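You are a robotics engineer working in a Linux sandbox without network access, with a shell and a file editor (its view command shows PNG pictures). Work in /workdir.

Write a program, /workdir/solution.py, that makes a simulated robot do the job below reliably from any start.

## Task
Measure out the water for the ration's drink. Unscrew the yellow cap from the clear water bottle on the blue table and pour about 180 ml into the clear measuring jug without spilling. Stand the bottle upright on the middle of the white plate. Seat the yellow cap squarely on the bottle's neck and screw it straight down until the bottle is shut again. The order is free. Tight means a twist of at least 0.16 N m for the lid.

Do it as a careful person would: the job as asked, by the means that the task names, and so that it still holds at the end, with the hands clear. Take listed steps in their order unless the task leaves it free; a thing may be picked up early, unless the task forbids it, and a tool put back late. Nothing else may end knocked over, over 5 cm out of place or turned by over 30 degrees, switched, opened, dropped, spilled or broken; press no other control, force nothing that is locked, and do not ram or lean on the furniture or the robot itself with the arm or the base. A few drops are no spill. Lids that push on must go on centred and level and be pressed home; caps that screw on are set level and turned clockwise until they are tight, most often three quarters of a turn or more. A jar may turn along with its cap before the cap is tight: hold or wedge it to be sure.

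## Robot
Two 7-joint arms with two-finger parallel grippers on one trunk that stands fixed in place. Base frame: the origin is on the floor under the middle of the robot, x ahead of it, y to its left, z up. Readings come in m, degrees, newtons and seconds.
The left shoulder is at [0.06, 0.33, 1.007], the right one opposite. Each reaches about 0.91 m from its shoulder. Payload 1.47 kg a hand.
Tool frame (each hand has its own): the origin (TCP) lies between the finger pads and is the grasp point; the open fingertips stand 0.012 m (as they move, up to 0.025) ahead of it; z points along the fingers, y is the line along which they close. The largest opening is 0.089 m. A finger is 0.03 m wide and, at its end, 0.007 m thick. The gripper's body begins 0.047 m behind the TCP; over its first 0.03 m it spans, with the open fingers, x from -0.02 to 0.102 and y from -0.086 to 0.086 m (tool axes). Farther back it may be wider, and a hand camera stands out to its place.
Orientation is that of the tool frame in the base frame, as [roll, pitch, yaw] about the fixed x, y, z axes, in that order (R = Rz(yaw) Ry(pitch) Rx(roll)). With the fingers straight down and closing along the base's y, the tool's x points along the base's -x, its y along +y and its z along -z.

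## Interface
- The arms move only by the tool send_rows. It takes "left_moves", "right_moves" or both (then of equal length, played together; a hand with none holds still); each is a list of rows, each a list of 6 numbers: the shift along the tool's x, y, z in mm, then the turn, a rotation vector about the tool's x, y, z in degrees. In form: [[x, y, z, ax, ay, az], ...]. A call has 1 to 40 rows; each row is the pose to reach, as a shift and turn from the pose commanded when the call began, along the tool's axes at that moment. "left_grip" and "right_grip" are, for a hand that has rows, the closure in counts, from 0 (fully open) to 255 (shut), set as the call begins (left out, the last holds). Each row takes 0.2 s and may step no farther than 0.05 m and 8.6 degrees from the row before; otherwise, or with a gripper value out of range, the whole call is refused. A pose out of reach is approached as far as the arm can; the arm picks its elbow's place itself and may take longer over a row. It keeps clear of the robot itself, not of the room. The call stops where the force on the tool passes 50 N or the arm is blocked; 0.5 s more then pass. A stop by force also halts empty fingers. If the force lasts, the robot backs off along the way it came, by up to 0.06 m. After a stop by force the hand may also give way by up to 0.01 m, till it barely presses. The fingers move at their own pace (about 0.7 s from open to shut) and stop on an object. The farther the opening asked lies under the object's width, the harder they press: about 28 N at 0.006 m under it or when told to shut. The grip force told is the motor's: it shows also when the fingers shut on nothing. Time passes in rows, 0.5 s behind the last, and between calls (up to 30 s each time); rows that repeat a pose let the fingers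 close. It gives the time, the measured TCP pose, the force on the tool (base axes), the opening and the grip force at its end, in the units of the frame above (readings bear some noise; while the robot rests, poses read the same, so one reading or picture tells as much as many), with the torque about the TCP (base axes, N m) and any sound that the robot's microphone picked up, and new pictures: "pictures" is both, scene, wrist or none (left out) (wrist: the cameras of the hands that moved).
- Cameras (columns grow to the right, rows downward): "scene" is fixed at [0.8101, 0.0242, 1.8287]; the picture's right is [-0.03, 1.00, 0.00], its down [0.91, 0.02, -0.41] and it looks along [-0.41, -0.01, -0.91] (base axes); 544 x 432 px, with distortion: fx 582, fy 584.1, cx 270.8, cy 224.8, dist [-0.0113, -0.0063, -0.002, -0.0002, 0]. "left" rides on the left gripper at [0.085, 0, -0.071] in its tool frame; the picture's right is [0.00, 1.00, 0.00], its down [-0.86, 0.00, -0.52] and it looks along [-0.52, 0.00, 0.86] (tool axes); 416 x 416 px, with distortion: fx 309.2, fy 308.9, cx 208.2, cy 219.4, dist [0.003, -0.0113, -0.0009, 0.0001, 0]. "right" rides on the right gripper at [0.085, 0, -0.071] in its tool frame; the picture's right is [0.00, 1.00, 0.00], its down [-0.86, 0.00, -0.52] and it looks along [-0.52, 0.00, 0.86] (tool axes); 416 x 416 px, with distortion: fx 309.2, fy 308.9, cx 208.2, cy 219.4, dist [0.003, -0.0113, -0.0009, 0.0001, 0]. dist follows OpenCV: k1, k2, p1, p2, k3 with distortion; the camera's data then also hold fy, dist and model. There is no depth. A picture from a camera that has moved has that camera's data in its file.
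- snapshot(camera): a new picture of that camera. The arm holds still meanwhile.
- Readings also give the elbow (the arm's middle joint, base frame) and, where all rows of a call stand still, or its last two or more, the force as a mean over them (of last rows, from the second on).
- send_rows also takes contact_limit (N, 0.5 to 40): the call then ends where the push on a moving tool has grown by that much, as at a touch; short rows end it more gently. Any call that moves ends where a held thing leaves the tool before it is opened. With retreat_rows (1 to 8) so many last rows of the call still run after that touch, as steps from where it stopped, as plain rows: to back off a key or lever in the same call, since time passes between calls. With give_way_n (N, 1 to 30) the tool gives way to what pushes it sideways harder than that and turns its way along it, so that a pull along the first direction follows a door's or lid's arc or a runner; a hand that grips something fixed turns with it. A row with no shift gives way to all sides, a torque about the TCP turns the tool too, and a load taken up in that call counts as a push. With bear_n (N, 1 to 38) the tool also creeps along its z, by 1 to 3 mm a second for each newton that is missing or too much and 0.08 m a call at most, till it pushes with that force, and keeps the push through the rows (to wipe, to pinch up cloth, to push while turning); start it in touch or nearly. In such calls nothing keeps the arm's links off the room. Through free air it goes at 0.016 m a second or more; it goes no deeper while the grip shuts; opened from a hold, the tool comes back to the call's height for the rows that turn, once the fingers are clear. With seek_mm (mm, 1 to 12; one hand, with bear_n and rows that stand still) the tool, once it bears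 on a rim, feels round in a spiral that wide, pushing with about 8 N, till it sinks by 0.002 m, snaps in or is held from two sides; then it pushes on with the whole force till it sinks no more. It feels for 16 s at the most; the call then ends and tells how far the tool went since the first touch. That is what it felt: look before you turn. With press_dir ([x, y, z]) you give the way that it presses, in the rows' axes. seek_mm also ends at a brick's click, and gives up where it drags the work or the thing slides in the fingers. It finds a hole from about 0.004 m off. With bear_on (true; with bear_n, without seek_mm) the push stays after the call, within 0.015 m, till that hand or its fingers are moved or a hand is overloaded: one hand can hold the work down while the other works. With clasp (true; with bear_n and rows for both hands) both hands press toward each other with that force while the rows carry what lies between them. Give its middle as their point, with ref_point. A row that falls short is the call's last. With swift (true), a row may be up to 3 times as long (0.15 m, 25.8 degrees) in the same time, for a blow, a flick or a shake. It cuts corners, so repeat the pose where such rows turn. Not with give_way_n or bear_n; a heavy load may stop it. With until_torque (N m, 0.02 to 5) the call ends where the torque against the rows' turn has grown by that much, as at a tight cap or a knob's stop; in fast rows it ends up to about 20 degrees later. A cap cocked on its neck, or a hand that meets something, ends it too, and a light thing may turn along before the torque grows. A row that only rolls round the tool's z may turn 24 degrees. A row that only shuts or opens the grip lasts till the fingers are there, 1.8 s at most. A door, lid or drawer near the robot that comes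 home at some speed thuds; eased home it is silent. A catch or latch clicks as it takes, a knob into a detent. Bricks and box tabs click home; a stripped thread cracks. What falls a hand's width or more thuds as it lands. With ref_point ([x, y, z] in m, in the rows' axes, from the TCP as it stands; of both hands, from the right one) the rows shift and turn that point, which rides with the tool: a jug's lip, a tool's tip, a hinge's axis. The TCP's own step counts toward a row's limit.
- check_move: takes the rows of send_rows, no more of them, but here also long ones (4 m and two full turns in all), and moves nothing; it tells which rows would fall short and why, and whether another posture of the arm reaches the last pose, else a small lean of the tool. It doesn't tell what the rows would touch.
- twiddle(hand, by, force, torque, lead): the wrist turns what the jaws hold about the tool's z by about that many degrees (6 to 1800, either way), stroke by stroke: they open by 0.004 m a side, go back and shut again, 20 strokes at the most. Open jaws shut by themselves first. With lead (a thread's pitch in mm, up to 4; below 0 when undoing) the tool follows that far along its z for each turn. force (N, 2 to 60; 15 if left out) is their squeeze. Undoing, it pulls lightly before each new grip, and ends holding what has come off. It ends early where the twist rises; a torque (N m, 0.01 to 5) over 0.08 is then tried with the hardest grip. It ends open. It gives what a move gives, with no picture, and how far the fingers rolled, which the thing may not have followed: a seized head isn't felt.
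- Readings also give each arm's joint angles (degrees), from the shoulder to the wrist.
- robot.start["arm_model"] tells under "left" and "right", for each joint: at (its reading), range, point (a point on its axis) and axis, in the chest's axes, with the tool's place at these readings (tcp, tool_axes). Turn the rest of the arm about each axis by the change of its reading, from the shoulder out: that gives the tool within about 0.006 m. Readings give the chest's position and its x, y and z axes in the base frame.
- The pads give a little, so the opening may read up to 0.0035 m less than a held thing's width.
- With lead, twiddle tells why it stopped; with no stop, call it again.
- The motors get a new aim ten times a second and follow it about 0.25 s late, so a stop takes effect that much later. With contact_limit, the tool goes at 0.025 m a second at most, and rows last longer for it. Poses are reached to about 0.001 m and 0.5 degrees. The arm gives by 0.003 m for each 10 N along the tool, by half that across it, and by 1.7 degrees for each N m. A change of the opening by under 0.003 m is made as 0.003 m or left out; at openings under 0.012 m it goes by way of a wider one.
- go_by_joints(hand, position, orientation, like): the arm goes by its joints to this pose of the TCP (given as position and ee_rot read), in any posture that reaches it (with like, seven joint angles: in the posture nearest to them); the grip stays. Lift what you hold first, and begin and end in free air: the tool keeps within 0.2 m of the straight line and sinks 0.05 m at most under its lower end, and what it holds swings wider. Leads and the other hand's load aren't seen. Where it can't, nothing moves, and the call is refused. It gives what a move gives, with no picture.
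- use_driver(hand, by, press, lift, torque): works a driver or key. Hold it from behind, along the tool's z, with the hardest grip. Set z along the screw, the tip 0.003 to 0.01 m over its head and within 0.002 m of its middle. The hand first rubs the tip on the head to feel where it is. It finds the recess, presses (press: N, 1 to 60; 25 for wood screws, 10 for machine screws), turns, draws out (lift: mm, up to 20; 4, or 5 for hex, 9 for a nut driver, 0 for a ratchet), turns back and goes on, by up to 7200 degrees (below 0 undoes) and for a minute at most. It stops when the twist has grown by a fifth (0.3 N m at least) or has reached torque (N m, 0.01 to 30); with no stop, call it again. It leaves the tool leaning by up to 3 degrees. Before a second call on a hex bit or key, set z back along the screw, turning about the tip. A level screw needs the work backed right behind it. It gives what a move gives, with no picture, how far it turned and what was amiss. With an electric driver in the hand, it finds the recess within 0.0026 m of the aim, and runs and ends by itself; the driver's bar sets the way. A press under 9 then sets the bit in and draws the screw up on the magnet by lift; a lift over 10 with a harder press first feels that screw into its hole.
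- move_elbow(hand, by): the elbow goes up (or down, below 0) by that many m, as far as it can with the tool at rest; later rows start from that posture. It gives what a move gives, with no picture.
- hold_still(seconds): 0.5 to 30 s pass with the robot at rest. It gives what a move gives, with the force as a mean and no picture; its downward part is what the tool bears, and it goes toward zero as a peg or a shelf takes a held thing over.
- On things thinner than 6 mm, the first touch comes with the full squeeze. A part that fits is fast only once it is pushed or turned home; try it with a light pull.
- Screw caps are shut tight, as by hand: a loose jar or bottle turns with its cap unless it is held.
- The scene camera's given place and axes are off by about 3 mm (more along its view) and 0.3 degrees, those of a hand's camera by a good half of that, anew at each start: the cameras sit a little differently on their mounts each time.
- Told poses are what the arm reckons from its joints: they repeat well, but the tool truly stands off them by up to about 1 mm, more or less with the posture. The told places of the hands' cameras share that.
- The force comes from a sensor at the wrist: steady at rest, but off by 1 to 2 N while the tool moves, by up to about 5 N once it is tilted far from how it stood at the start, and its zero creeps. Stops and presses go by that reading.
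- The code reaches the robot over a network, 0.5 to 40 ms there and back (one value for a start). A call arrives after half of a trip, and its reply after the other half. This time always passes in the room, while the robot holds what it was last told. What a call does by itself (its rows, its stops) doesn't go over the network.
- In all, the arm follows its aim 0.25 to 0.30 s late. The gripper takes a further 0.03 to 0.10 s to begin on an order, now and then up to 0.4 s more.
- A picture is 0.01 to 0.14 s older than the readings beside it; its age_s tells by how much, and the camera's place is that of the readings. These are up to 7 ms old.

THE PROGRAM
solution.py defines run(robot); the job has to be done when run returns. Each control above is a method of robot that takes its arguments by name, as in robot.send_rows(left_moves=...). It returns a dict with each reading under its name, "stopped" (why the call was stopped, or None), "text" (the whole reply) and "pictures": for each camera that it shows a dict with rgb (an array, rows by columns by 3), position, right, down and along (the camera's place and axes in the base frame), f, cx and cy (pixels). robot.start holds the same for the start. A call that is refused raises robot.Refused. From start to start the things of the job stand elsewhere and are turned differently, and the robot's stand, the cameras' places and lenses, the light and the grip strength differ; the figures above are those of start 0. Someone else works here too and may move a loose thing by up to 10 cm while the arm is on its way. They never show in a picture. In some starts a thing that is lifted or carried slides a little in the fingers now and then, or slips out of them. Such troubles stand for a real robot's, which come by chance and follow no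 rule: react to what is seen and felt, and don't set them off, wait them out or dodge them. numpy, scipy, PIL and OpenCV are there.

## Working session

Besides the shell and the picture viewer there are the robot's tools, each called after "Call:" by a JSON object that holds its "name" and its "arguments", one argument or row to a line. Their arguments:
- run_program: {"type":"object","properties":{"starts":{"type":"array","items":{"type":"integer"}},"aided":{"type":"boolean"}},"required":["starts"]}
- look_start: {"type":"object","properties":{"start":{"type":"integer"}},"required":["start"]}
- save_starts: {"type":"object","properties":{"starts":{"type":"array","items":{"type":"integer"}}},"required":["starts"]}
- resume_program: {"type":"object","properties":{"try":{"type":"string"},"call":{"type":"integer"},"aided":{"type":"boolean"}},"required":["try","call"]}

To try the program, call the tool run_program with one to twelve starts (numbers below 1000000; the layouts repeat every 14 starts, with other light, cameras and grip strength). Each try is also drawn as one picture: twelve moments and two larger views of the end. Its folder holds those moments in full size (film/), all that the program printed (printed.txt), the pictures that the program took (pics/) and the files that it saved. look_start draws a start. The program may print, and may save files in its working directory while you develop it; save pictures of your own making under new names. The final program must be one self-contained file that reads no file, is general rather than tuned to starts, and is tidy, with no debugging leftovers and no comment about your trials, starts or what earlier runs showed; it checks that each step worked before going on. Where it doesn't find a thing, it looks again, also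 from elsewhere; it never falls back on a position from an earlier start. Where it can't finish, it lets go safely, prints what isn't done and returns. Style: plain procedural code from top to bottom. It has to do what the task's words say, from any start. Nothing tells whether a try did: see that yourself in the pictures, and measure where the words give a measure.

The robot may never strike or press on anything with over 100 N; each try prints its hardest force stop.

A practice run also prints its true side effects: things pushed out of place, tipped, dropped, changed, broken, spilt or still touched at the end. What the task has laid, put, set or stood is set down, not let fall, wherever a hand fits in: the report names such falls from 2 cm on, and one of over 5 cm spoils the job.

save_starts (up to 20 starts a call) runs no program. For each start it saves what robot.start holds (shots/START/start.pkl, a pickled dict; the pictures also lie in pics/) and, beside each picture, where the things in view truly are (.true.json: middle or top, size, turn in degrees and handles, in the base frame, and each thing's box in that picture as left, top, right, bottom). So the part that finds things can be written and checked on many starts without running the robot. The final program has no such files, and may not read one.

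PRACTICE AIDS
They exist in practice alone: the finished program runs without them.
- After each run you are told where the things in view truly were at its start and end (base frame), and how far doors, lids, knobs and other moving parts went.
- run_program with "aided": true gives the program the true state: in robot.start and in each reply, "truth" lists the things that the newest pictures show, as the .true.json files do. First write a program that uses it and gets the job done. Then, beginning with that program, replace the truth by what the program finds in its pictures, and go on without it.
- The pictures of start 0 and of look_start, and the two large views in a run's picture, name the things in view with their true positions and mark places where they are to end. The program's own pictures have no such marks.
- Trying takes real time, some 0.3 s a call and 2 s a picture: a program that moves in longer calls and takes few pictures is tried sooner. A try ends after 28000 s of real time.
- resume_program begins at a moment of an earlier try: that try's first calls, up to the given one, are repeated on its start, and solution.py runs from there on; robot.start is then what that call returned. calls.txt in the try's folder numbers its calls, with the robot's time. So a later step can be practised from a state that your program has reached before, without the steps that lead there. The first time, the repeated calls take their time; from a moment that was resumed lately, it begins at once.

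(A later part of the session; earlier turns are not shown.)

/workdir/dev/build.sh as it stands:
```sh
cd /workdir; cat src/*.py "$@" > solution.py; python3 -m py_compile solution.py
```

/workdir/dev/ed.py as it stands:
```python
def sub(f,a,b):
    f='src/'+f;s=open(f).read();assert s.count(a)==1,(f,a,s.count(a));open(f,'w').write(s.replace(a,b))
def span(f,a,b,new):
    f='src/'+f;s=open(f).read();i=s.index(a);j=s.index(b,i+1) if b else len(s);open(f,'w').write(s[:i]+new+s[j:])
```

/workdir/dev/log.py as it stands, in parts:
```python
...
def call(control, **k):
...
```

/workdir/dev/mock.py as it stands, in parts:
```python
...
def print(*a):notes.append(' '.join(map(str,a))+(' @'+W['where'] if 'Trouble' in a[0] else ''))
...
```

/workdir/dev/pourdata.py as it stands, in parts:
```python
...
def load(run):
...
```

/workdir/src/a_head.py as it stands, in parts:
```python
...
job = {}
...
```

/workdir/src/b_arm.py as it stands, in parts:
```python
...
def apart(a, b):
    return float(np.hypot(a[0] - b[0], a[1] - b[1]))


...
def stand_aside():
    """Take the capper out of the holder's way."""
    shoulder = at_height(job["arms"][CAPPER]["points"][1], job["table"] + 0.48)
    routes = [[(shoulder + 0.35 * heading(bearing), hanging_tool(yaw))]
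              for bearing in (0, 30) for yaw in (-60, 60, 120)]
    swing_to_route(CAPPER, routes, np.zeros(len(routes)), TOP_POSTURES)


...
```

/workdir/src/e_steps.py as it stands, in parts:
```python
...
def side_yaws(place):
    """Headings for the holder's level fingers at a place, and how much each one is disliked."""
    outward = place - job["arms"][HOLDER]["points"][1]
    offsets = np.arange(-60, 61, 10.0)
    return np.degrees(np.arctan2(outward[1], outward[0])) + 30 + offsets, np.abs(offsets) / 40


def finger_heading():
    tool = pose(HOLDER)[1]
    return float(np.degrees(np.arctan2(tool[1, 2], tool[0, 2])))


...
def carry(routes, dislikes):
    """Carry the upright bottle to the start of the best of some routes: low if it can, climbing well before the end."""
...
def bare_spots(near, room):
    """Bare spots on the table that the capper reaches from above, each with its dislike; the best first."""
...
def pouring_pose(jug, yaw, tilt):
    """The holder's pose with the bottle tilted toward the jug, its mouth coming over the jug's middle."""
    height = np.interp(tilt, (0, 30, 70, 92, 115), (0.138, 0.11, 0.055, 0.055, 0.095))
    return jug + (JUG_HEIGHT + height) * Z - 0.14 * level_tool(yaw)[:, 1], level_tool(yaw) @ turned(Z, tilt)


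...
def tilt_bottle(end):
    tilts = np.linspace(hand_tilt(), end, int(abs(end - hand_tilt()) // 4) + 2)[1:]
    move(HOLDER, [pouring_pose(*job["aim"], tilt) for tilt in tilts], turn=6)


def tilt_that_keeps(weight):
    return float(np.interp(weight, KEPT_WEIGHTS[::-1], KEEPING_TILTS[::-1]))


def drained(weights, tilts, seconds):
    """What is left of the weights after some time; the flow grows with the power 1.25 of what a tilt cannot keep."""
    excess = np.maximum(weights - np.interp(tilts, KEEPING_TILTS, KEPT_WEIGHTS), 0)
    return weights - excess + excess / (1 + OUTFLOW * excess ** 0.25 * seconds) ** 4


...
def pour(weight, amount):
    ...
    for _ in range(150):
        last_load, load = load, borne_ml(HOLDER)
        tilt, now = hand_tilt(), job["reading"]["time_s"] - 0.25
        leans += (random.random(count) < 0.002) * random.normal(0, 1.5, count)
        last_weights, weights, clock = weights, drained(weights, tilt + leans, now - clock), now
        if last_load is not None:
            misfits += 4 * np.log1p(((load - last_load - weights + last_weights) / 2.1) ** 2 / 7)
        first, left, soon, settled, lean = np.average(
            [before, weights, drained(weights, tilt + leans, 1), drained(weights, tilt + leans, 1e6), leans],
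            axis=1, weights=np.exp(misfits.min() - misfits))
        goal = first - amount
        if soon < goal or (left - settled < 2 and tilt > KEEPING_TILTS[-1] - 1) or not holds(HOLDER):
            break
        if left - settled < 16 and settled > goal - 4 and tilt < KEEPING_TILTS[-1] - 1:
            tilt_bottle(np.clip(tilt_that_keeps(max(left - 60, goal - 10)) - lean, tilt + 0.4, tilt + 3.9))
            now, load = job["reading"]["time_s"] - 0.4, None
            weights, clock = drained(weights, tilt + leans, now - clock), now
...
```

```bash
cd /workdir && cat dev/t19.py; python3 dev/t19.py '038_*'; ls runs | tail -50
```

```text
import pickle,glob,numpy as np,re,warnings,sys
from scipy.spatial.transform import Rotation
from scipy.optimize import least_squares
warnings.simplefilter('ignore');np.set_printoptions(precision=2,suppress=True,linewidth=200)
def whole(run):
    calls=pickle.load(open(f'{run}/calls.pkl','rb'));track=[];reads=[];weighs=[];seg=0;prev=None;held=None
    for c,k,r in calls:
        if 'right_ee_rot' not in r:continue
        R=Rotation.from_euler('xyz',r['right_ee_rot'],degrees=True).as_matrix();tilt=np.degrees(np.arccos(np.clip(R[2,0],-1,1)))
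        if prev and abs(R[2,2])<0.1 and max(tilt,prev[1])>30:
            if c=='send_rows':
                n=len(k['right_moves']);seg+=1
                track+=[(r['time_s']-0.5-0.2*n+0.15,prev[1]),(r['time_s']-0.5+0.25,tilt)]
            elif c=='hold_still':reads.append((r['time_s']-k['seconds']/2,-r['right_mean force'][2]/0.00981,seg))
        elif c=='hold_still':
            v=-r['right_mean force'][2]/0.00981
            if r['right_opening']<0.07:held=v
            else:weighs.append((r['time_s'],held-v))
        prev=(r['time_s'],tilt)
    m=re.search(r'TRUE_SPILL (\S+)',open(f'{run}/printed.txt').read())
    return dict(run=run,track=np.array(track),reads=np.array(reads),weighs=np.array(weighs),exact=m and float(m[1]))
S=[(86.0,0.7,44.1,72,[-44,-57,-67,-73,-78,-86,-92,-97,-96,-98,-102,-101]),(86.0,0.8,2,42,[]),(86.1,0.8,6,60,[]),(86.0,0.8,12.1,67,[]),
(83.9,.8,28.1,20,[-29,-32,-36,-38,-40,-43,-46,-49,-47,-48,-51,-50]),(89,1.2,28.1,137,[-49,-76,-98,-109,-116,-127,-134,-139,-139,-144,-144,-145]),
(91.9,1.3,28.1,191,[-71,-111,-137,-151,-160,-172,-180,-183,-185,-190,-191,-190]),(95.3,1.5,28.1,245,[-120,-173,-202,-217,-228,-240,-246,-248,-251,-256,-258,-257]),
(97.9,1.7,28.1,271,[-158,-216,-244,-258,-269,-276,-282,-282,-283,-286,-286,-287]),(102.1,1.9,28.1,289,[]),(114.8,2.5,28.1,301,[])]
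def spill(th,dt,T,ex,rd):
    nb=int((th-60)//4)+1
    return dict(track=np.array([(0.15+0.05,78),(dt-0.25,th),(dt+T+0.2,th),(dt+T+0.3+0.2*nb,60)]),reads=np.array([(dt+k+0.75,v,0) for k,v in enumerate(rd)]).reshape(-1,3),exact=ex)
SP=[spill(*s) for s in S]
D=[whole(r) for r in sorted(sum((glob.glob('runs/'+p) for p in sys.argv[1:]),[]))]
D=[d for d in D if len(d['reads'])]
K=np.array([80,83,86,89,92,95,98,102,115.])
def sim(track,W,lean,C,k,n,g):
    ts=np.arange(track[0,0],track[-1,0],0.1);th=np.interp(ts,*track.T)+lean;cap=np.interp(th,[60,*K],[600,*C]);out=[]
    for c,kk in zip(cap.tolist(),(k*np.exp(g*(th-90))).tolist()):
        if W>c:
            h=W-0.05*kk*((W-c)/50)**n
            W=max(c,W-0.1*kk*(max(0,h-c)/50)**n)
        out.append(W)
    return ts+0.1,np.array(out)
def force(d,ts,W,scale=1):
    r=d['reads'];e=r[:,1]-np.interp(r[:,0],ts,W);same=np.diff(r[:,2])==0
    return np.diff(e)[same]/np.hypot(2*scale,0.08*np.diff(r[:,1])[same])
def res(p,n,g=None,show=False):
    C=np.append(p[:8],0);k,tare=p[8],p[10];g=p[9] if g is None else g;o=[0.02*np.diff(C[:7],2),[p[9]/1,p[11]/0.15]]
    for d in SP:
        ts,W=sim(d['track'],301,p[11],C,k,n,g);o+=[[(301-W[-1]-d['exact'])/1.2],force(d,ts,W,2)]
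    if show:print('exact',np.array([x[0]*1.2 for x in o[2::2]]).round(1))
    for i,d in enumerate(D):
        W0,lean=p[12+2*i:14+2*i];ts,W=sim(d['track'],W0,lean,C,k,n,g);w=d['weighs'];m=np.interp(w[:,0],ts,W)+tare
        o+=[force(d,ts,W),(w[:,1]-m)/(2.5+0.03*m),[lean/0.2]]
        if '011_start8' in d['run']:o.append([W0-301,(lean-p[11])/0.03])
        if d['exact']:o.append([(W0-W[-1]-d['exact'])/1.0])
        if show:print(d['run'],'W0',round(W0),'lean',round(lean,2),'poured',round(W0-W[-1]),'weigh res',(w[:,1]-m).round())
    return np.concatenate(o)
p0=[370,300,230,163,107,59,28,11,12,0,20,0]+sum(([d['weighs'][0,1]-20,0] for d in D),[])
for n,g in((1.5,0),(1.25,0),(1.25,None),(1,0),(1,None)):
    f=least_squares(res,p0,args=(n,g),x_scale=[10]*8+[1,0.02,3,0.1]+[4,0.2]*len(D),max_nfev=15);print(n,g,'C',f.x[:8],'k,g,tare,lean8',f.x[8:12].round(3),'cost',round(f.cost,1),len(f.fun))
    if (n,g)==(1.25,0):res(f.x,n,g,True)
1.5 0 C [384.57 307.75 230.91 166.81 108.23  58.14  27.8    9.89] k,g,tare,lean8 [14.41 -0.   16.13  0.2 ] cost 222.8 391
1.25 0 C [381.56 307.51 233.47 168.27 109.7   59.66  29.5   11.61] k,g,tare,lean8 [15.93 -0.   19.26  0.18] cost 212.7 391
exact [-0.7 -2.6  1.7  0.8 -0.2 -1.3  1.   0.5  0.2 -0.  -0.6]
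runs/038_start211 W0 291 lean 0.15 poured 178 weigh res [  8. -14.   4. -15.   4.  -2.  -4.   0.   1.  -3.]
runs/038_start251 W0 247 lean -0.07 poured 179 weigh res [-3. -9.  9. -5.  5. -0. -0.  1.  1.  1.]
runs/038_start300 W0 296 lean 0.14 poured 175 weigh res [  2.   2. -20.  -2.   3.  -5.   7.   2.  -8.   3.]
runs/038_start301 W0 274 lean -0.3 poured 174 weigh res [  3.  12.  -3. -16.  -5.   3.   9.   5.   2.  -2.]
runs/038_start302 W0 278 lean 0.2 poured 180 weigh res [ 13. -16. -25.   8.  17.  10. -11. -23.   2.   7.]
runs/038_start303 W0 283 lean 0.0 poured 174 weigh res [ -6.   5.  -9.   9. -18.   4.  -1.   4.   3.  -7.]
runs/038_start304 W0 276 lean -0.11 poured 178 weigh res [-16.   1.  -0.  16.  11.   2.  -3.   8. -12.   5.]
runs/038_start305 W0 251 lean 0.0 poured 165 weigh res [-30. -28.  22.   2.   1.  -1.   2.   6.  -7.   4.]
runs/038_start306 W0 222 lean 0.2 poured 170 weigh res [-27.  -0.  -1.   6.  -1.   2.   2.  -6.  -2.  -2.]
runs/038_start307 W0 293 lean -0.12 poured 177 weigh res [-2.  3.  3.  1. -1.  4. -4.  1.  5. -2.]
runs/038_start308 W0 279 lean -0.24 poured 177 weigh res [-10.  40.  28. -18. -50.  -8.  -1.   1.  20.  -5.]
runs/038_start309 W0 285 lean -0.1 poured 173 weigh res [ -2. -29.  19.   9. -11.  -0.  -3.  -2.  13.   1.]
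1.25 None C [381.98 307.27 232.56 167.89 109.58  59.68  29.63  11.88] k,g,tare,lean8 [16.09  0.01 20.19  0.17] cost 211.7 391
1 0 C [376.48 305.96 235.44 168.65 110.14  60.12  30.16  12.23] k,g,tare,lean8 [17.05 -0.   23.5   0.16] cost 222.0 391
1 None C [378.75 306.23 233.7  168.22 110.12  60.05  30.09  12.23] k,g,tare,lean8 [17.59  0.04 25.51  0.14] cost 214.5 391
029_start27
029_start38
030_start17
030_start18
030_start19
030_start20
030_start23
030_start24
030_start25
030_start26
031_start31
031_start32
031_start33
031_start34
031_start39
031_start52
036_start207
036_start211
036_start216
036_start217
036_start222
036_start228
036_start237
036_start248
036_start253
036_start261
037_start211
037_start228
037_start235
037_start250
037_start251
037_start253
037_start258
037_start265
037_start267
037_start272
037_start275
037_start278
038_start211
038_start251
038_start300
038_start301
038_start302
038_start303
038_start304
038_start305
038_start306
038_start307
038_start308
038_start309
```

```bash
cd /workdir && cat src/c_sight.py; cat dev/log.py
```

```text
# ---------------------------------------------------------------- seeing

def project(camera, points):
    """Pixels of points in the base frame; those behind the camera land outside the picture."""
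    offset = np.asarray(points, float) - camera["position"]
    depth = np.maximum(offset @ camera["along"], 1e-6)
    x, y = (np.clip(offset @ camera[axis] / depth, -1.2, 1.2) for axis in ("right", "down"))
    (k1, k2, p1, p2, k3), r2 = camera["dist"], x * x + y * y
    gain = 1 + r2 * (k1 + r2 * (k2 + r2 * k3))
    return np.stack([camera["cx"] + camera["f"] * (x * gain + 2 * p1 * x * y + p2 * (r2 + 2 * x * x)),
                     camera["cy"] + camera["fy"] * (y * gain + 2 * p2 * x * y + p1 * (r2 + 2 * y * y))], -1)


def ray(camera, pixel):
    lens = np.array([[camera["f"], 0, camera["cx"]], [0, camera["fy"], camera["cy"]], [0, 0, 1]])
    x, y = cv2.undistortPoints(np.reshape(pixel, (1, 1, 2)).astype(float), lens, np.array(camera["dist"]))[0, 0]
    way = x * camera["right"] + y * camera["down"] + camera["along"]
    return way / np.linalg.norm(way)


def grid(middle, reach, cell):
    steps = cell * np.arange(-round(reach / cell), round(reach / cell) + 1)
    return np.stack(np.meshgrid(middle[0] + steps, middle[1] + steps, indexing="ij"), -1)


def level_view(camera, cells, z):
    """The logarithm of the colours that the camera sees at cells of a level plane, and which cells it sees."""
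    pixels = project(camera, np.dstack([cells, np.full(cells.shape[:2], z)])).astype(np.float32)
    seen = ((pixels > 1) & (pixels < np.array(camera["rgb"].shape[1::-1]) - 2)).all(-1)
    smooth = cv2.GaussianBlur(camera["rgb"].astype(np.float32), (0, 0), 0.7)
    return np.log(cv2.remap(smooth, pixels, None, cv2.INTER_LINEAR, borderMode=cv2.BORDER_REPLICATE) + 20), seen


def slopes(values):
    return cv2.Sobel(values, -1, 0, 1) + 1j * cv2.Sobel(values, -1, 1, 0)


def edge_field(camera, cells, z):
    """Edges of either sign on a level plane, as complex numbers: twice their direction, and a strength up to 1."""
    colours, seen = level_view(camera, cells, z)
    squares = slopes(colours) ** 2
    real, imaginary, energy = (cv2.GaussianBlur(part(squares).sum(-1), (0, 0), 1.2)
                               for part in (np.real, np.imag, np.abs))
    noise = np.percentile(energy[seen], 30) if seen.any() else 1.0
    return seen * (real + 1j * imaginary) / (energy + 2 * noise + 1e-9)


def outline_fit(field, outline, cell, power):
    """For each cell, how well a field follows a power of the inward normals of an outline round it: 1 at best."""
    half = int(np.abs(outline).max() / cell) + 2
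    inward = 1j * (np.roll(outline, -1) - np.roll(outline, 1))
    kernel = np.zeros((2 * half + 1, 2 * half + 1), complex)
    spots = np.round([outline.real / cell, outline.imag / cell]).astype(int) + half
    np.add.at(kernel, tuple(spots), (inward / np.abs(inward)) ** power / len(outline))
    return sum(cv2.filter2D(part(field).astype(np.float32), -1, part(kernel).astype(np.float32),
                            borderType=cv2.BORDER_CONSTANT) for part in (np.real, np.imag))


def circle(radius, bulge=0.0):
    """A closed outline with a spout that points along -x."""
    angles = np.arange(0, 360, 2.0)
    return (radius + bulge * np.exp(-((angles - 180) / 19) ** 2)) * np.exp(1j * np.radians(angles))


def peak(scores, cells):
    best = np.unravel_index(scores.argmax(), scores.shape)
    return float(scores[best]), at_height(cells[best], job["table"])


def spot_jug(camera, middle, reach):
    """The best match for the jug round a place: its score, its foot and the direction of its handle."""
    for cell, turns in ((0.003, range(0, 360, 30)), (0.0015, range(0, 360, 10))):
        cells = grid(middle, reach + 0.08, cell)
        rim, foot = (edge_field(camera, cells, job["table"] + height) for height in (JUG_HEIGHT, 0.004))
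        foot = outline_fit(foot, circle(JUG_FOOT_RADIUS), cell, 2)
        rims = ((turn, circle(JUG_RADIUS, JUG_SPOUT) * np.exp(1j * np.radians(turn))) for turn in turns)
        score, middle, handle = max(((*peak(0.75 * outline_fit(rim, outline, cell, 2) + 0.25 * foot, cells), turn)
                                     for turn, outline in rims), key=lambda match: match[0])
        reach = 0.01
    return score, middle, handle


def spot_plate(camera, middle, reach):
    """The best match for the plate, a disc paler than the table: its score, its foot and the weight of this view."""
    cell = 0.002
    cells = grid(middle, reach + PLATE_RADIUS + 0.02, cell)
    colours, seen = level_view(camera, cells, job["table"] + PLATE_HEIGHT)
    paler = slopes(cv2.GaussianBlur(colours[..., 0], (0, 0), 1.0))
    score, foot = peak(outline_fit(seen * paler / (np.abs(paler) + 0.15), circle(PLATE_RADIUS), cell, 1), cells)
    sight = camera["position"] - foot
    return score, foot, (sight[2] / (sight @ sight)) ** 2


def without_specks(patch):
    """A patch with whatever clings to it by a much thinner part taken off."""
    depth = cv2.distanceTransform(cv2.morphologyEx(patch, cv2.MORPH_CLOSE, np.ones((7, 7))), cv2.DIST_L2, 5)
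    least = min(0.3 * depth.max(), 9)
    return patch * (cv2.distanceTransform(np.uint8(depth < least), cv2.DIST_L2, 5) < 1.1 * least + 0.5)


def yellow_patches(camera, solid):
    """For each yellow patch of a picture, how far it extends in each of the picture directions WAYS."""
    fine = cv2.resize(cv2.GaussianBlur(camera["rgb"].astype(np.float32), (0, 0), 0.6), None, fx=2, fy=2)
    red, green, blue = fine.transpose(2, 0, 1)
    yellowness = (red + green - 2 * blue) / (red + green + 60) * (green - blue > 0.6 * (red - blue))
    mask = cv2.morphologyEx(np.uint8(yellowness > 0.25), cv2.MORPH_OPEN, np.ones((3, 3)))
    count, labels = cv2.connectedComponents(cv2.dilate(mask, np.ones((7, 7))))
    patches = []
    for label in np.flatnonzero(np.bincount(labels[mask > 0], minlength=count) > 100):
        patch = mask * (labels == label)
        core = np.uint8(patch * yellowness > 0.62 * (patch * yellowness).max())
        patch *= cv2.dilate(core, np.ones((9, 9)))  # drops duller things that touch it, such as wood
        pixels = np.argwhere(without_specks(patch) if solid else patch)[:, ::-1] / 2 - 0.25
        patches.append((pixels @ WAYS).max(0) + 0.25)
    return patches


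def silhouette(camera, middle, length, axes):
    """How far a yellow cylinder, along the last of the axes, would extend in each of the WAYS."""
    rims = np.vstack([np.column_stack([radius * WAYS.T, np.full(WAYS.shape[1], height)]) for radius, height in
                      ((CAP_RADIUS, -length / 2), (CAP_RADIUS, length / 2 - 0.002), (CAP_RADIUS - 0.002, length / 2))])
    return (project(camera, middle + rims @ axes.T) @ WAYS).max(0)


def sightings(camera, length, z=None, axes=np.eye(3)):
    """Yellow cylinders in a picture, placed by their size or on a known level: (middle, share of outline that fits)."""
    found = []
    for extents in yellow_patches(camera, length != RING_LENGTH):
        way = ray(camera, 2 * WAYS @ extents / len(extents))
        width = (extents + np.roll(extents, len(extents) // 2)).max()
        distance = 2.2 * CAP_RADIUS * camera["f"] / width if z is None else (z - camera["position"][2]) / way[2]
        if not 0.05 < distance < 1.6:
            continue
        guess, free = camera["position"] + distance * way, np.eye(3)[:3 if z is None else 2]
        slack, clear = 0.6 + width / 100, np.ones(len(extents), bool)
        if length == RING_LENGTH:  # its far half shows only through the neck
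            nearer = guess - 0.01 * (way - (way @ axes[:, 2]) * axes[:, 2])
            toward = project(camera, nearer) - project(camera, guess)
            slack, clear = 2 * slack, toward @ WAYS > -0.15 * np.linalg.norm(toward)

        def misfit(shift):
            missing = (silhouette(camera, guess + shift @ free, length, axes) - extents)[clear] / slack
            return np.where(missing > 0, np.arctan(2 * missing) / 2, missing)

        fit = least_squares(misfit, np.zeros(len(free)), loss="soft_l1", x_scale=0.001, max_nfev=40)
        found.append((guess + fit.x @ free, np.mean(np.abs(fit.fun) < 0.6)))
    return found


# ======== development logging (not part of the final program)
import pickle as _pk, time as _tm
np.set_printoptions(precision=4, suppress=True, linewidth=200)
_truth = {}; _last = {}; _scores = []; _log = open("log.txt", "w"); _calls = []
def LOG(*a):
    print(*a, file=_log, flush=True)
_call0 = call
def call(control, **k):
    try: r = _call0(control, **k)
    except job["robot"].Refused as e:
        LOG("   !! REFUSED", len(_calls), control, k.get("hand"), np.round(k.get("like", [])), e); raise
    _calls.append((control, k, {a: b for a, b in r.items() if a not in ("pictures", "text")}))
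    for t in r.get("truth") or []:
        old = _truth.get(t["name"])
        if t["name"] in ("measuring jug", "side plate") and old and apart(old["centre"], t["centre"]) > 0.003:
            LOG("   !! TRUE MOVE", t["name"], old["centre"], t["centre"], "call", len(_calls)); print("MOVED", t["name"], len(_calls))
        _truth[t["name"]] = t
    if control == "snapshot" and r.get("truth"):
        names = [t["name"] for t in r["truth"]]
        for n, h in (("water bottle", HOLDER), ("lid", CAPPER)):
            if n in names:
                t = _truth[n]; p, R = pose(h); d = R.T @ (np.array(t["centre"]) - p)
                held = job["reading"][h + "_finger_force"] > 10 and np.linalg.norm(d) < 0.06
                state = np.array([*(d * 1000), t["tilt"] - np.degrees(np.arccos(np.clip(R[2, 0] if h == HOLDER else -R[2, 2], -1, 1)))]) if held else np.array([*np.array(t["centre"]) * 1000, t["tilt"]])
                if n not in _last or np.abs(state - _last[n]).max() > 2.5:
                    _last[n] = state; LOG("    ~ true", n, "inhand" if held else "at", np.round(state), "call", len(_calls))
    if r.get("stopped") or r.get("sound") or control == "twiddle":
        h = k.get("hand") or ("left" if "left_moves" in k else "right")
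        LOG("   call", len(_calls), control, h, "t", r["time_s"], "STOP", str(r.get("stopped")).replace("the force on the tool changed by as much as was asked; the commanded pose now lies on the row's line, as far along as the tool got", "touch"), r.get("sound") or "", r[h + "_position"], r[h + "_contact_force"], r[h + "_moment"], r[h + "_opening"], r.get("fingers rolled"))
    return r
def _tru(name):
    t = _truth.get({"bottle": "water bottle", "jug": "measuring jug", "plate": "side plate"}[name])
    if not t: return None
    p = at_height(t["centre"], t["foot_top_z"][0])
    return p - 0.0135 * heading(t["yaw"]) if name == "jug" else p
def _wrap(name, things=(), result=False):
    f = globals().get(name)
    if f is None: return
    def g(*a, **k):
        t0 = _tm.process_time(); n0 = len(_calls)
        out = f(*a, **k)
        if result:
            _scores.append(f"{out[0]:.2f}" if not isinstance(out, list) else "/".join(f"{o[1]:.2f}" for o in out if o[1] > 0.4 and apart(o[0], job.get("bottle", o[0])) < 0.15) or "-")
        elif things:
            LOG(name, n0, " ".join(f"{n} err {np.round((job[n] - _tru(n)) * 1000, 1) if _tru(n) is not None else job[n]}" for n in things if n in job), *_scores); _scores.clear()
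        else:
            LOG(name, f"{n0}-{len(_calls)} t", job["reading"].get("time_s"), round(out, 4) if isinstance(out, (float, np.floating)) else out if isinstance(out, (bool, str)) else "", *(["L", np.round(joints("left")).astype(int), "R", np.round(joints("right")).astype(int)] if name in ("close_in", "carry", "open_bottle") else []))
        return out
    globals()[name] = g
_wrap("survey", ("bottle", "jug", "plate")); _wrap("find_jug", ("jug",)); _wrap("find_plate", ("plate",)); _wrap("find_bottle", ("bottle",))
_wrap("centre_over_neck", ("bottle",))
for _n in ("watch", "take_bottle", "carry", "set_down", "stand_for_work", "weigh_bottle", "feel_cap", "open_bottle", "shut_bottle", "measure_out", "close_in", "bring_to_jug", "pour", "stand_on_plate", "seat_cap", "regain_cap", "recover"): _wrap(_n)
for _n in ("spot_jug", "spot_plate", "sightings"): _wrap(_n, result=True)
_fm0 = find_mouth
def find_mouth():
    m = _fm0(); LOG("find_mouth", len(_calls), "from jug", np.round(1000 * pose(HOLDER)[1].T @ (m - at_height(job["jug"], m[2]))), *_scores); _scores.clear(); return m
_run0 = run
def run(robot):
    for t in robot.start.get("truth") or []: _truth[t["name"]] = t
    try: _run0(robot)
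    except Exception as e:
        import traceback; LOG(traceback.format_exc()); print("FAILED", repr(e), "call", len(_calls))
        for c in ("scene", "left", "right"): picture(c)
    finally:
        _pk.dump(_calls, open("calls.pkl", "wb")); print("calls", len(_calls), "time", job["reading"].get("time_s"))
_print0 = print
def print(*a, **k):
    _print0(*a, **k)
    if "file" not in k: _print0("  PRINT", len(_calls), *a, file=_log, flush=True)
```

```bash
cd /workdir && python3 dev/t19.py '036_*' '037_*' '038_*' 2>&1 | grep -E "^runs|exact" | awk '{print $1,$3,$5,$7}'; cat runs/038_start305/printed.txt; ls runs/038_start305
```

```text
exact -3. 0.9 -1.8
runs/036_start207 260 -0.08 181
runs/036_start216 275 -0.19 177
runs/036_start217 292 -0.05 179
runs/036_start222 252 0.01 179
runs/036_start228 260 0.16 179
runs/036_start237 279 -0.22 174
runs/036_start248 244 -0.01 177
runs/036_start253 258 -0.1 176
runs/036_start261 258 -0.12 186
runs/038_start211 291 0.18 177
runs/038_start251 247 -0.03 179
runs/038_start300 297 0.17 175
runs/038_start301 274 -0.26 174
runs/038_start302 279 0.24 180
runs/038_start303 284 0.03 174
runs/038_start304 276 -0.08 178
runs/038_start305 252 0.04 165
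runs/038_start306 222 0.24 170
runs/038_start307 293 -0.08 177
runs/038_start308 280 -0.21 176
runs/038_start309 286 -0.06 173
By the bottle's weight, the jug holds 174 ml.
The water is measured out, and the shut bottle stands on the plate.
calls 193 time 326.7
calls.pkl
calls.txt
film
film.png
log.txt
pics
printed.txt
solution.py
```

```bash
cd /workdir && for s in 305 306 309 300; do grep -E "weigh_bottle|^pour|PRINT" runs/038_start$s/log.txt; done; python3 - <<'E'
import pickle,numpy as np
from scipy.spatial.transform import Rotation
for s in (305,306):
    calls=pickle.load(open(f'runs/038_start{s}/calls.pkl','rb'))
    print(s)
    for i,(c,k,r) in enumerate(calls):
        if c=='hold_still':
            R=Rotation.from_euler('xyz',r['right_ee_rot'],degrees=True).as_matrix();tilt=np.degrees(np.arccos(np.clip(R[2,0],-1,1)))
            print(i,r['time_s'],round(tilt,1),round(-r['right_mean force'][2]/0.00981),r['right_opening'],end=' | ')
    print()
E
```

```text
weigh_bottle 45-75 t 113.3 261.9776
pour 87-111 t 162.8 281.4182
weigh_bottle 121-151 t 222.9 107.7132
  PRINT 151 By the bottle's weight, the jug holds 174 ml.
  PRINT 193 The water is measured out, and the shut bottle stands on the plate.
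  PRINT 193 calls 193 time 326.7
weigh_bottle 43-73 t 109.9 239.8913
pour 83-109 t 158.6 252.2371
weigh_bottle 119-149 t 217.9 70.6762
  PRINT 149 By the bottle's weight, the jug holds 182 ml.
  PRINT 197 The water is measured out, and the shut bottle stands on the plate.
  PRINT 197 calls 197 time 338.0
weigh_bottle 52-82 t 120.9 302.7523
pour 116-142 t 195.4 305.9418
weigh_bottle 152-182 t 253.5 130.1393
  PRINT 182 By the bottle's weight, the jug holds 176 ml.
  PRINT 233 The water is measured out, and the shut bottle stands on the plate.
  PRINT 233 calls 233 time 370.8
weigh_bottle 58-88 t 140.4 316.6837
pour 110-137 t 200.5 320.875
weigh_bottle 147-177 t 256.9 140.6728
  PRINT 177 By the bottle's weight, the jug holds 180 ml.
  PRINT 225 The water is measured out, and the shut bottle stands on the plate.
  PRINT 225 calls 225 time 367.3
305
46 80.9 0.3 413 0.0603 | 48 83.5 0.3 172 0.0887 | 52 87.7 0.0 402 0.0603 | 54 90.3 0.0 159 0.0887 | 58 94.5 0.2 449 0.0603 | 60 97.1 0.2 156 0.0887 | 64 101.6 0.2 430 0.0603 | 66 104.2 0.4 158 0.0887 | 70 108.4 0.3 378 0.0603 | 72 111.0 0.4 107 0.0887 | 87 136.0 81.7 522 0.0603 | 89 137.8 85.5 507 0.0603 | 91 139.7 88.5 473 0.0603 | 92 140.7 88.5 456 0.0603 | 93 141.7 88.5 444 0.0603 | 94 142.7 88.5 433 0.0603 | 95 143.8 88.5 427 0.0603 | 97 145.6 91.0 407 0.0603 | 98 146.6 91.0 391 0.0603 | 99 147.6 91.0 382 0.0603 | 100 148.7 91.0 373 0.0603 | 101 149.7 91.0 368 0.0603 | 103 151.5 93.5 404 0.0603 | 104 152.6 93.5 388 0.0603 | 105 153.6 93.5 380 0.0603 | 106 154.6 93.5 371 0.0603 | 108 156.4 94.2 343 0.0603 | 109 157.4 94.2 336 0.0603 | 122 191.5 0.0 220 0.06 | 124 193.9 0.0 115 0.0887 | 128 198.0 0.0 244 0.06 | 130 200.4 0.0 136 0.0887 | 134 204.6 0.2 275 0.0597 | 136 207.2 0.2 163 0.0887 | 140 211.4 0.2 252 0.0597 | 142 214.0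 0.0 153 0.0887 | 146 218.2 0.0 253 0.0592 | 148 220.6 0.0 143 0.0884 | 
306
44 78.9 0.0 293 0.0604 | 46 81.2 0.0 78 0.0888 | 50 85.3 0.0 299 0.0604 | 52 87.9 0.0 58 0.0888 | 56 92.0 0.0 318 0.0604 | 58 94.6 0.0 78 0.0888 | 62 98.7 0.0 312 0.0604 | 64 101.1 0.0 65 0.0888 | 68 105.2 0.0 302 0.0604 | 70 107.5 0.0 62 0.0888 | 83 129.9 82.7 305 0.0604 | 85 131.7 86.8 339 0.0604 | 87 133.4 89.4 290 0.0604 | 88 134.5 89.4 272 0.0604 | 89 135.5 89.4 262 0.0604 | 90 136.5 89.4 253 0.0604 | 91 137.5 89.4 248 0.0604 | 93 139.3 91.9 250 0.0604 | 94 140.3 91.9 238 0.0604 | 95 141.3 91.9 227 0.0604 | 96 142.3 91.8 223 0.0604 | 98 144.1 94.4 180 0.0604 | 99 145.1 94.4 162 0.0604 | 100 146.1 94.4 155 0.0604 | 101 147.1 94.4 150 0.0604 | 102 148.2 94.4 146 0.0604 | 104 149.9 96.6 154 0.0604 | 105 150.9 96.6 147 0.0604 | 106 152.0 96.7 141 0.0604 | 107 153.0 96.7 135 0.0604 | 120 186.5 0.2 149 0.0604 | 122 189.1 0.2 75 0.0884 | 126 193.2 0.2 145 0.0604 | 128 195.8 0.2 71 0.0884 | 132 200.0 0.2 128 0.0604 | 134 202.6 0.2 63 0.0888 | 138 206.7 0.2 144 0.0601 | 140 209.1 0.2 74 0.0888 | 144 213.2 0.2 148 0.0601 | 146 215.5 0.2 78 0.0888 | 
```

```bash
cd /workdir && grep -H TRUE_SPILL runs/*/printed.txt; ls dev; cat dev/short.py; cat dev/spill*.py 2>/dev/null | head -60
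```

```text
base.py
build.sh
cam.py
e1.py
e2.py
e3.py
e4.py
e5.py
ed.py
exp.py
fault.py
ikcheck.py
kin.py
log.py
m_left0.png
m_left1.png
m_right0.png
m_right1.png
m_scene0.png
m_scene1.png
mask.py
mock.py
mont.py
off.py
plan.py
plan2.py
plan_test.py
plate_rows.npy
pour_probe.py
pourdata.py
short.py
shots.py
showpour.py
spill.sh
src_bak1
src_bak2
t1.py
t10.py
t11.py
t12.py
t13.py
t14.py
t15.py
t16.py
t17.py
t18.py
t19.py
t2.py
t20.py
t21.py
t22.py
t23.py
t24.py
t25.py
t26.py
t27.py
t28.py
t29.py
t3.py
t4.py
t5.py
t6.py
t7.py
t8.py
t9.py
tile.py
v.png
def open_bottle():
    take_bottle(); print("calls", len(_calls)); raise KeyError("stop")
_p1 = picture
def picture(c):
    import sys
    return None if isinstance(sys.exc_info()[1], KeyError) else _p1(c)
```

```bash
cd /workdir && cat dev/spill.sh; echo; cat dev/pour_probe.py; cat dev/fault.py | head -60; cat dev/plan.py
```

```text
cd /workdir; cat > dev/exp.py <<EOF
def run(robot):
    job.update(robot=robot, reading=robot.start)
    call("hold_still",seconds=0.5)
    p,R=pose(HOLDER);yaw=finger_heading(R)
    aim=at_height(p+0.02*level_tool(yaw)[:,1],0.7495)
    move(HOLDER,[pouring_pose(aim,yaw,0)])
    tilt_bottle(aim,yaw,78)
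    call("hold_still",seconds=1)
    t0=job["reading"]["time_s"]
    if $1>87: tilt_bottle(aim,yaw,$1)
    else: move(HOLDER,[pouring_pose(aim,yaw,$1)],turn=8.5)
    t1=job["reading"]["time_s"];o=[]
    for k in range(min($2,12)): o.append(round(borne_ml(HOLDER)))
    rest=$2-12
    while rest>0: o.append(round(borne_ml(HOLDER,min(rest,16)-0.5)));rest-=16
    tl=hand_tilt();t2=job["reading"]["time_s"]
    tilt_bottle(aim,yaw,60)
    print("DATA",round(tl,2),round(t1-t0,1),round(t2-t1,1),o)
EOF
sh dev/build.sh dev/exp.py



def pour(yaw, weight):
    tilt, out = 0.0, 0.0
    goal = float(np.interp(weight, (250, 400, 520), (80, 66, 45)))
    tilt_bottle(yaw, 0, goal); tilt = goal; find_jug()
    first = None
    while tilt < 108:
        rest = [borne_ml(HOLDER) for _ in range(3)]
        while rest[-3] - rest[-1] > 3 and len(rest) < 10 and out + rest[0] - rest[-1] < 150: rest.append(borne_ml(HOLDER))
        out += 1.25 * max(rest[0] - rest[-1], 0)
        LOG("   tilt", tilt, np.round(rest, 1), round(out))
        if out > 170: break
        tilt_bottle(yaw, tilt, tilt + 3); tilt += 3
    picture(CAPPER)
    tilt_bottle(yaw, tilt, 0)


# ======== fault injection (development only)
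_faults = set()
def _fire(name):
    if name in _faults:
        _faults.discard(name); print("FAULT", name); return True
def _after(name, action):
    f = globals()[name]
    def g(*a, **k):
        out = f(*a, **k); action(); return out
    globals()[name] = g
def _before(name, action):
    f = globals()[name]
    def g(*a, **k):
        action(); return f(*a, **k)
    globals()[name] = g
def _shift():
    return 0.1 * heading(_rng.uniform(0, 360))
def _a1():
    if _fire("bottle moved"): note_bottle(job["bottle"] + _shift())
    if _fire("plate moved"): job["plate"] = job["plate"] + _shift()
_after("survey", _a1)
def _a2():
    if _fire("jug moved"): note_jug(job["jug"] + _shift(), 0)
_before("bring_to_jug", _a2)
def _a3():
    if _fire("cap drop late"): set_opening(CAPPER, 0.04)
_after("pour", _a3)
def _a4():
    if _fire("cap drop early"):
        set_opening(CAPPER, 0.04); raise Unfinished("injected")
_after("open_bottle", _a4)
def _a5():
    if not job["open"] and "full weight" in job and _fire("bottle drop plate"):
        set_opening(HOLDER, 0.075); raise Unfinished("injected")
    if not job["open"] and "full weight" not in job and _fire("bottle drop first"):
        set_opening(HOLDER, 0.075); raise Unfinished("injected")
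_after("carry", _a5)
def _a6():
    if _fire("plate biased"): job["plate"] = job["plate"] + 0.018 * X; job["plate weight"] = 2.0
_before("stand_on_plate", _a6)
_run1 = run
def run(robot):
    global _rng
    b = [t for t in robot.start["truth"] if t["name"] == "water bottle"][0]["centre"]
    _rng = np.random.default_rng(int(1e4 * abs(robot.start["left_position"][2])))
    key = min(PLAN, key=lambda k: apart(k, b))
    _faults.update(PLAN[key]); _run1(robot)
PLAN = {(0.559, -0.066): ["bottle moved", "cap drop late"], (0.402, -0.421): ["plate moved", "jug moved", "cap drop early"],
        (0.729, -0.121): ["bottle drop first", "plate biased"], (0.59, 0.045): ["bottle moved", "jug moved", "bottle drop plate"],
        (0.571, 0.083): ["plate moved", "cap drop late"], (0.518, -0.005): ["bottle moved", "cap drop early", "plate biased"]}
```

```bash
cd /workdir && cat > dev/spilltest.py <<'E'

def bring_to_jug(weight):
    spot = job["bottle"] if apart(job["bottle"], job["jug"]) > 0.16 else bare_spots(job["bottle"], 0.065)[1][0]
    stand_aside()
    yaws, dislikes = side_yaws(spot)
    carry([[pouring_pose(spot, yaw, tilt) for tilt in (0, 30, 70, 92, 110)] for yaw in yaws], dislikes)
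    job["aim"] = spot, finger_heading()
    tilt_bottle(tilt_that_keeps(weight + 40) - 2)
    call("hold_still", seconds=2)
def shut_bottle():
    raise KeyError("stop")
_p1 = picture
def picture(c):
    import sys
    return None if isinstance(sys.exc_info()[1], KeyError) else _p1(c)
E
sh dev/build.sh dev/log.py dev/spilltest.py && echo ok
```

```text
ok
```

Call:
{"name": "run_program", "arguments": {
  "starts": [300,301,302,303,304,305,306,307,308,309],
  "aided": true
}}

```text
start 300: the program ran to its end; ended at 249 s after 163 calls; force stops 0; side effects: spilled 180 ml or g; water bottle is still touched; water bottle/cap is still touched; something was spilt; picture: runs/039_start300/film.png
truly, at the start (base frame, m): water bottle middle [0.402, -0.421, 0.856], turned 132.0 degrees; measuring jug middle [0.513, -0.041, 0.822], turned -38.0 degrees; side plate middle [0.319, -0.669, 0.76], turned 138.0 degrees; lid middle [0.402, -0.421, 0.96], turned 132.0 degrees
truly, at the end (base frame, m): water bottle middle [0.34, -0.187, 0.856], turned 170.0 degrees; measuring jug middle [0.513, -0.041, 0.822], turned -38.0 degrees; side plate middle [0.319, -0.669, 0.76], turned 138.0 degrees; lid middle [0.411, 0.328, 1.213], turned 132.0 degrees; dial middle [0.68, -0.1, 0.798], turned to 0.0 degrees (shut 0.0, open 355.0); kitchen timer middle [0.68, -0.1, 0.767], turned -90.0 degrees; pouch stand middle [0.71, -0.29, 0.8], turned 90.0 degrees; kitchen scale tare button middle [0.774, -0.12, 0.769], slid to -0.0 (shut 0.0, open 0.002)
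truly, parts that move: dial turns from 0 (shut) to 355 (open) degrees: 0 at the start, 0 to 0 on the way, 0 at the end; kitchen scale tare button slides from 0 (shut) to 2 (open) mm: -0 at the start, -0 to -0 on the way, -0 at the end
By the bottle's weight, the jug holds 176 ml.
FAILED KeyError('stop') call 163
calls 163 time 249.3

start 301: the program ran to its end; ended at 224 s after 150 calls; force stops 0; side effects: spilled 138 ml or g; spilled 32 ml, which were soaked up; water bottle is still touched; water bottle/cap is still touched; something was spilt; picture: runs/039_start301/film.png
truly, at the start (base frame, m): water bottle middle [0.619, 0.048, 0.856], turned -159.0 degrees; measuring jug middle [0.536, 0.292, 0.822], turned -137.0 degrees; side plate middle [0.763, -0.189, 0.76], turned 128.0 degrees; lid middle [0.619, 0.048, 0.96], turned -159.0 degrees
truly, at the end (base frame, m): water bottle middle [0.618, 0.054, 0.856], turned -160.0 degrees; measuring jug middle [0.536, 0.292, 0.822], turned -137.0 degrees; side plate middle [0.763, -0.189, 0.76], turned 128.0 degrees; lid middle [0.41, 0.33, 1.213], turned 114.0 degrees; pouch stand middle [0.778, 0.297, 0.8], turned 135.0 degrees; dial middle [0.622, 0.41, 0.798], turned to 0.0 degrees (shut 0.0, open 355.0); kitchen timer middle [0.622, 0.41, 0.767], turned -45.0 degrees; kitchen scale tare button middle [0.703, 0.462, 0.769], slid to -0.0 (shut 0.0, open 0.002)
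truly, parts that move: dial turns from 0 (shut) to 355 (open) degrees: 0 at the start, 0 to 0 on the way, 0 at the end; kitchen scale tare button slides from 0 (shut) to 2 (open) mm: -0 at the start, -0 to -0 on the way, -0 at the end
By the bottle's weight, the jug holds 177 ml.
FAILED KeyError('stop') call 150
calls 150 time 224.1

start 302: the program ran to its end; ended at 217 s after 144 calls; force stops 0; side effects: spilled 165 ml or g; spilled 9 ml, which were soaked up; water bottle is still touched; water bottle/cap is still touched; something was spilt; picture: runs/039_start302/film.png
truly, at the start (base frame, m): water bottle middle [0.536, -0.078, 0.856], turned -88.0 degrees; measuring jug middle [0.51, 0.283, 0.822], turned -36.0 degrees; side plate middle [0.721, -0.277, 0.76], turned -102.0 degrees; lid middle [0.536, -0.078, 0.96], turned -88.0 degrees
truly, at the end (base frame, m): water bottle middle [0.54, -0.071, 0.857], turned -97.0 degrees; measuring jug middle [0.51, 0.283, 0.822], turned -36.0 degrees; side plate middle [0.721, -0.277, 0.76], turned -102.0 degrees; lid middle [0.41, 0.328, 1.221], turned -138.0 degrees; pouch stand middle [0.778, 0.226, 0.8], turned 135.0 degrees; dial middle [0.622, 0.339, 0.798], turned to 0.0 degrees (shut 0.0, open 355.0); kitchen timer middle [0.622, 0.339, 0.767], turned -45.0 degrees
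truly, parts that move: dial turns from 0 (shut) to 355 (open) degrees: 0 at the start, 0 to 0 on the way, 0 at the end
By the bottle's weight, the jug holds 182 ml.
FAILED KeyError('stop') call 144
calls 144 time 217.2

start 303: the program ran to its end; ended at 226 s after 153 calls; force stops 0; side effects: spilled 161 ml or g; spilled 24 ml, which were soaked up; water bottle is still touched; water bottle/cap is still touched; something was spilt; picture: runs/039_start303/film.png
truly, at the start (base frame, m): water bottle middle [0.54, 0.056, 0.856], turned -178.0 degrees; measuring jug middle [0.521, 0.264, 0.822], turned 81.0 degrees; side plate middle [0.641, -0.18, 0.76], turned 45.0 degrees; lid middle [0.54, 0.056, 0.96], turned -178.0 degrees
truly, at the end (base frame, m): water bottle middle [0.536, 0.06, 0.857], turned -176.0 degrees; measuring jug middle [0.521, 0.264, 0.822], turned 81.0 degrees; side plate middle [0.641, -0.18, 0.76], turned 45.0 degrees; lid middle [0.411, 0.329, 1.217], turned 121.0 degrees; pouch stand middle [0.743, 0.332, 0.8], turned 135.0 degrees; dial middle [0.587, 0.445, 0.798], turned to 0.0 degrees (shut 0.0, open 355.0); kitchen timer middle [0.587, 0.445, 0.767], turned -45.0 degrees
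truly, parts that move: dial turns from 0 (shut) to 355 (open) degrees: 0 at the start, 0 to 0 on the way, 0 at the end
By the bottle's weight, the jug holds 182 ml.
FAILED KeyError('stop') call 153
calls 153 time 226.2

start 304: the program ran to its end; ended at 223 s after 147 calls; force stops 0; side effects: spilled 154 ml or g; spilled 25 ml, which were soaked up; water bottle is still touched; water bottle/cap is still touched; something was spilt; picture: runs/039_start304/film.png
truly, at the start (base frame, m): water bottle middle [0.571, 0.083, 0.856], turned -153.0 degrees; measuring jug middle [0.477, 0.4, 0.822], turned -41.0 degrees; side plate middle [0.774, -0.299, 0.76], turned -44.0 degrees; lid middle [0.571, 0.083, 0.96], turned -153.0 degrees
truly, at the end (base frame, m): water bottle middle [0.573, 0.091, 0.857], turned -156.0 degrees; measuring jug middle [0.477, 0.4, 0.822], turned -41.0 degrees; side plate middle [0.774, -0.299, 0.76], turned -44.0 degrees; lid middle [0.41, 0.33, 1.213], turned 148.0 degrees; pouch stand middle [0.778, 0.297, 0.8], turned 135.0 degrees; dial middle [0.622, 0.41, 0.798], turned to 0.0 degrees (shut 0.0, open 355.0); kitchen timer middle [0.622, 0.41, 0.767], turned -45.0 degrees; kitchen scale tare button middle [0.703, 0.462, 0.769], slid to -0.0 (shut 0.0, open 0.002)
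truly, parts that move: dial turns from 0 (shut) to 355 (open) degrees: 0 at the start, 0 to 0 on the way, 0 at the end; kitchen scale tare button slides from 0 (shut) to 2 (open) mm: -0 at the start, -0 to -0 on the way, -0 at the end
By the bottle's weight, the jug holds 181 ml.
FAILED KeyError('stop') call 147
calls 147 time 222.6

start 305: the program ran to its end; ended at 222 s after 149 calls; force stops 0; side effects: spilled 169 ml or g; spilled 14 ml, which were soaked up; water bottle is still touched; water bottle/cap is still touched; something was spilt; picture: runs/039_start305/film.png
truly, at the start (base frame, m): water bottle middle [0.518, -0.005, 0.856], turned -7.0 degrees; measuring jug middle [0.391, 0.284, 0.822], turned -134.0 degrees; side plate middle [0.664, -0.213, 0.76], turned -18.0 degrees; lid middle [0.518, -0.005, 0.96], turned -7.0 degrees
truly, at the end (base frame, m): water bottle middle [0.516, -0.004, 0.857], turned -28.0 degrees; measuring jug middle [0.391, 0.284, 0.822], turned -134.0 degrees; side plate middle [0.664, -0.213, 0.76], turned -18.0 degrees; lid middle [0.41, 0.331, 1.213], turned -65.0 degrees; pouch stand middle [0.743, 0.261, 0.8], turned 135.0 degrees; dial middle [0.587, 0.375, 0.798], turned to 0.0 degrees (shut 0.0, open 355.0); kitchen timer middle [0.587, 0.375, 0.767], turned -45.0 degrees
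truly, parts that move: dial turns from 0 (shut) to 355 (open) degrees: 0 at the start, 0 to 0 on the way, 0 at the end
By the bottle's weight, the jug holds 176 ml.
FAILED KeyError('stop') call 149
calls 149 time 222.5

start 306: the program ran to its end; ended at 221 s after 147 calls; force stops 0; side effects: spilled 155 ml or g; spilled 19 ml, which were soaked up; water bottle is still touched; water bottle/cap is still touched; something was spilt; picture: runs/039_start306/film.png
truly, at the start (base frame, m): water bottle middle [0.559, 0.013, 0.856], turned 20.0 degrees; measuring jug middle [0.507, 0.247, 0.822], turned 36.0 degrees; side plate middle [0.722, -0.235, 0.76], turned 47.0 degrees; lid middle [0.559, 0.013, 0.96], turned 20.0 degrees
truly, at the end (base frame, m): water bottle middle [0.558, 0.019, 0.857], turned 5.0 degrees; measuring jug middle [0.507, 0.247, 0.822], turned 36.0 degrees; side plate middle [0.722, -0.235, 0.76], turned 47.0 degrees; lid middle [0.41, 0.329, 1.213], turned -38.0 degrees; pouch stand middle [0.778, 0.297, 0.8], turned 135.0 degrees; dial middle [0.622, 0.41, 0.798], turned to 0.0 degrees (shut 0.0, open 355.0); kitchen timer middle [0.622, 0.41, 0.767], turned -45.0 degrees
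truly, parts that move: dial turns from 0 (shut) to 355 (open) degrees: 0 at the start, 0 to 0 on the way, 0 at the end
By the bottle's weight, the jug holds 179 ml.
FAILED KeyError('stop') call 147
calls 147 time 220.7

start 307: the program ran to its end; ended at 274 s after 172 calls; force stops 0; side effects: spilled 159 ml or g; spilled 13 ml, which were soaked up; water bottle is still touched; water bottle/cap is still touched; something was spilt; picture: runs/039_start307/film.png
truly, at the start (base frame, m): water bottle middle [0.517, -0.12, 0.856], turned -94.0 degrees; measuring jug middle [0.618, 0.09, 0.822], turned 42.0 degrees; side plate middle [0.66, -0.233, 0.76], turned -136.0 degrees; lid middle [0.517, -0.12, 0.96], turned -94.0 degrees
truly, at the end (base frame, m): water bottle middle [0.503, -0.103, 0.856], turned -95.0 degrees; measuring jug middle [0.618, 0.09, 0.822], turned 42.0 degrees; side plate middle [0.66, -0.233, 0.76], turned -136.0 degrees; lid middle [0.41, 0.33, 1.213], turned -150.0 degrees; pouch stand middle [0.743, 0.261, 0.8], turned 135.0 degrees
By the bottle's weight, the jug holds 175 ml.
FAILED KeyError('stop') call 172
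calls 172 time 273.5

start 308: the program ran to its end; ended at 221 s after 145 calls; force stops 0; side effects: spilled 163 ml or g; spilled 16 ml, which were soaked up; water bottle is still touched; water bottle/cap is still touched; something was spilt; picture: runs/039_start308/film.png
truly, at the start (base frame, m): water bottle middle [0.52, -0.004, 0.856], turned 85.0 degrees; measuring jug middle [0.545, 0.195, 0.822], turned -82.0 degrees; side plate middle [0.644, -0.185, 0.76], turned -137.0 degrees; lid middle [0.52, -0.004, 0.96], turned 85.0 degrees
truly, at the end (base frame, m): water bottle middle [0.522, 0.001, 0.856], turned 69.0 degrees; measuring jug middle [0.545, 0.195, 0.822], turned -82.0 degrees; side plate middle [0.644, -0.185, 0.76], turned -137.0 degrees; lid middle [0.411, 0.33, 1.213], turned 25.0 degrees; pouch stand middle [0.743, 0.261, 0.8], turned 135.0 degrees; dial middle [0.587, 0.375, 0.798], turned to 0.0 degrees (shut 0.0, open 355.0); kitchen timer middle [0.587, 0.375, 0.767], turned -45.0 degrees
truly, parts that move: dial turns from 0 (shut) to 355 (open) degrees: 0 at the start, 0 to 0 on the way, 0 at the end
By the bottle's weight, the jug holds 178 ml.
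FAILED KeyError('stop') call 145
calls 145 time 221.0

start 309: the program ran to its end; ended at 231 s after 155 calls; force stops 0; side effects: spilled 180 ml or g; water bottle is still touched; water bottle/cap is still touched; something was spilt; picture: runs/039_start309/film.png
truly, at the start (base frame, m): water bottle middle [0.359, -0.219, 0.856], turned -111.0 degrees; measuring jug middle [0.509, -0.004, 0.822], turned 15.0 degrees; side plate middle [0.33, -0.627, 0.76], turned 132.0 degrees; lid middle [0.359, -0.219, 0.96], turned -111.0 degrees
truly, at the end (base frame, m): water bottle middle [0.359, -0.207, 0.856], turned -105.0 degrees; measuring jug middle [0.509, -0.004, 0.822], turned 15.0 degrees; side plate middle [0.33, -0.627, 0.76], turned 132.0 degrees; lid middle [0.409, 0.329, 1.212], turned -139.0 degrees; dial middle [0.68, -0.1, 0.798], turned to 0.0 degrees (shut 0.0, open 355.0); kitchen timer middle [0.68, -0.1, 0.767], turned -90.0 degrees; pouch stand middle [0.71, -0.29, 0.8], turned 90.0 degrees
truly, parts that move: dial turns from 0 (shut) to 355 (open) degrees: 0 at the start, 0 to 0 on the way, 0 at the end; kitchen scale tare button slides from 0 (shut) to 2 (open) mm: -0 at the start, -0 to -0 on the way, -0 at the end
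By the bottle's weight, the jug holds 173 ml.
FAILED KeyError('stop') call 155
calls 155 time 231.4
```

```bash
cd /workdir && python3 - <<'E'
exec(open('dev/ed.py').read())
sub('e_steps.py',"drained(weights, tilt + leans, 1), drained","drained(weights, tilt + leans, 0.5), drained")
E
grep -n "leans, 0.5" src/e_steps.py; sh dev/build.sh && wc -l solution.py && awk 'length>120' solution.py | wc -l; grep -nE "open\(|pickle|truth|LOG|import " solution.py; python3 -m pyflakes solution.py 2>&1 | head; cp solution.py dev/final_v1.py; md5sum solution.py
```

```text
338:            [before, weights, drained(weights, tilt + leans, 0.5), drained(weights, tilt + leans, 1e6), leans],
1160 solution.py
0
6:import itertools
7:import warnings
9:import cv2
10:import numpy as np
11:from scipy.optimize import least_squares
12:from scipy.spatial.transform import Rotation
python3.13: No module named pyflakes
4e6bccf0185452c132b74fc57131a956  solution.py
```

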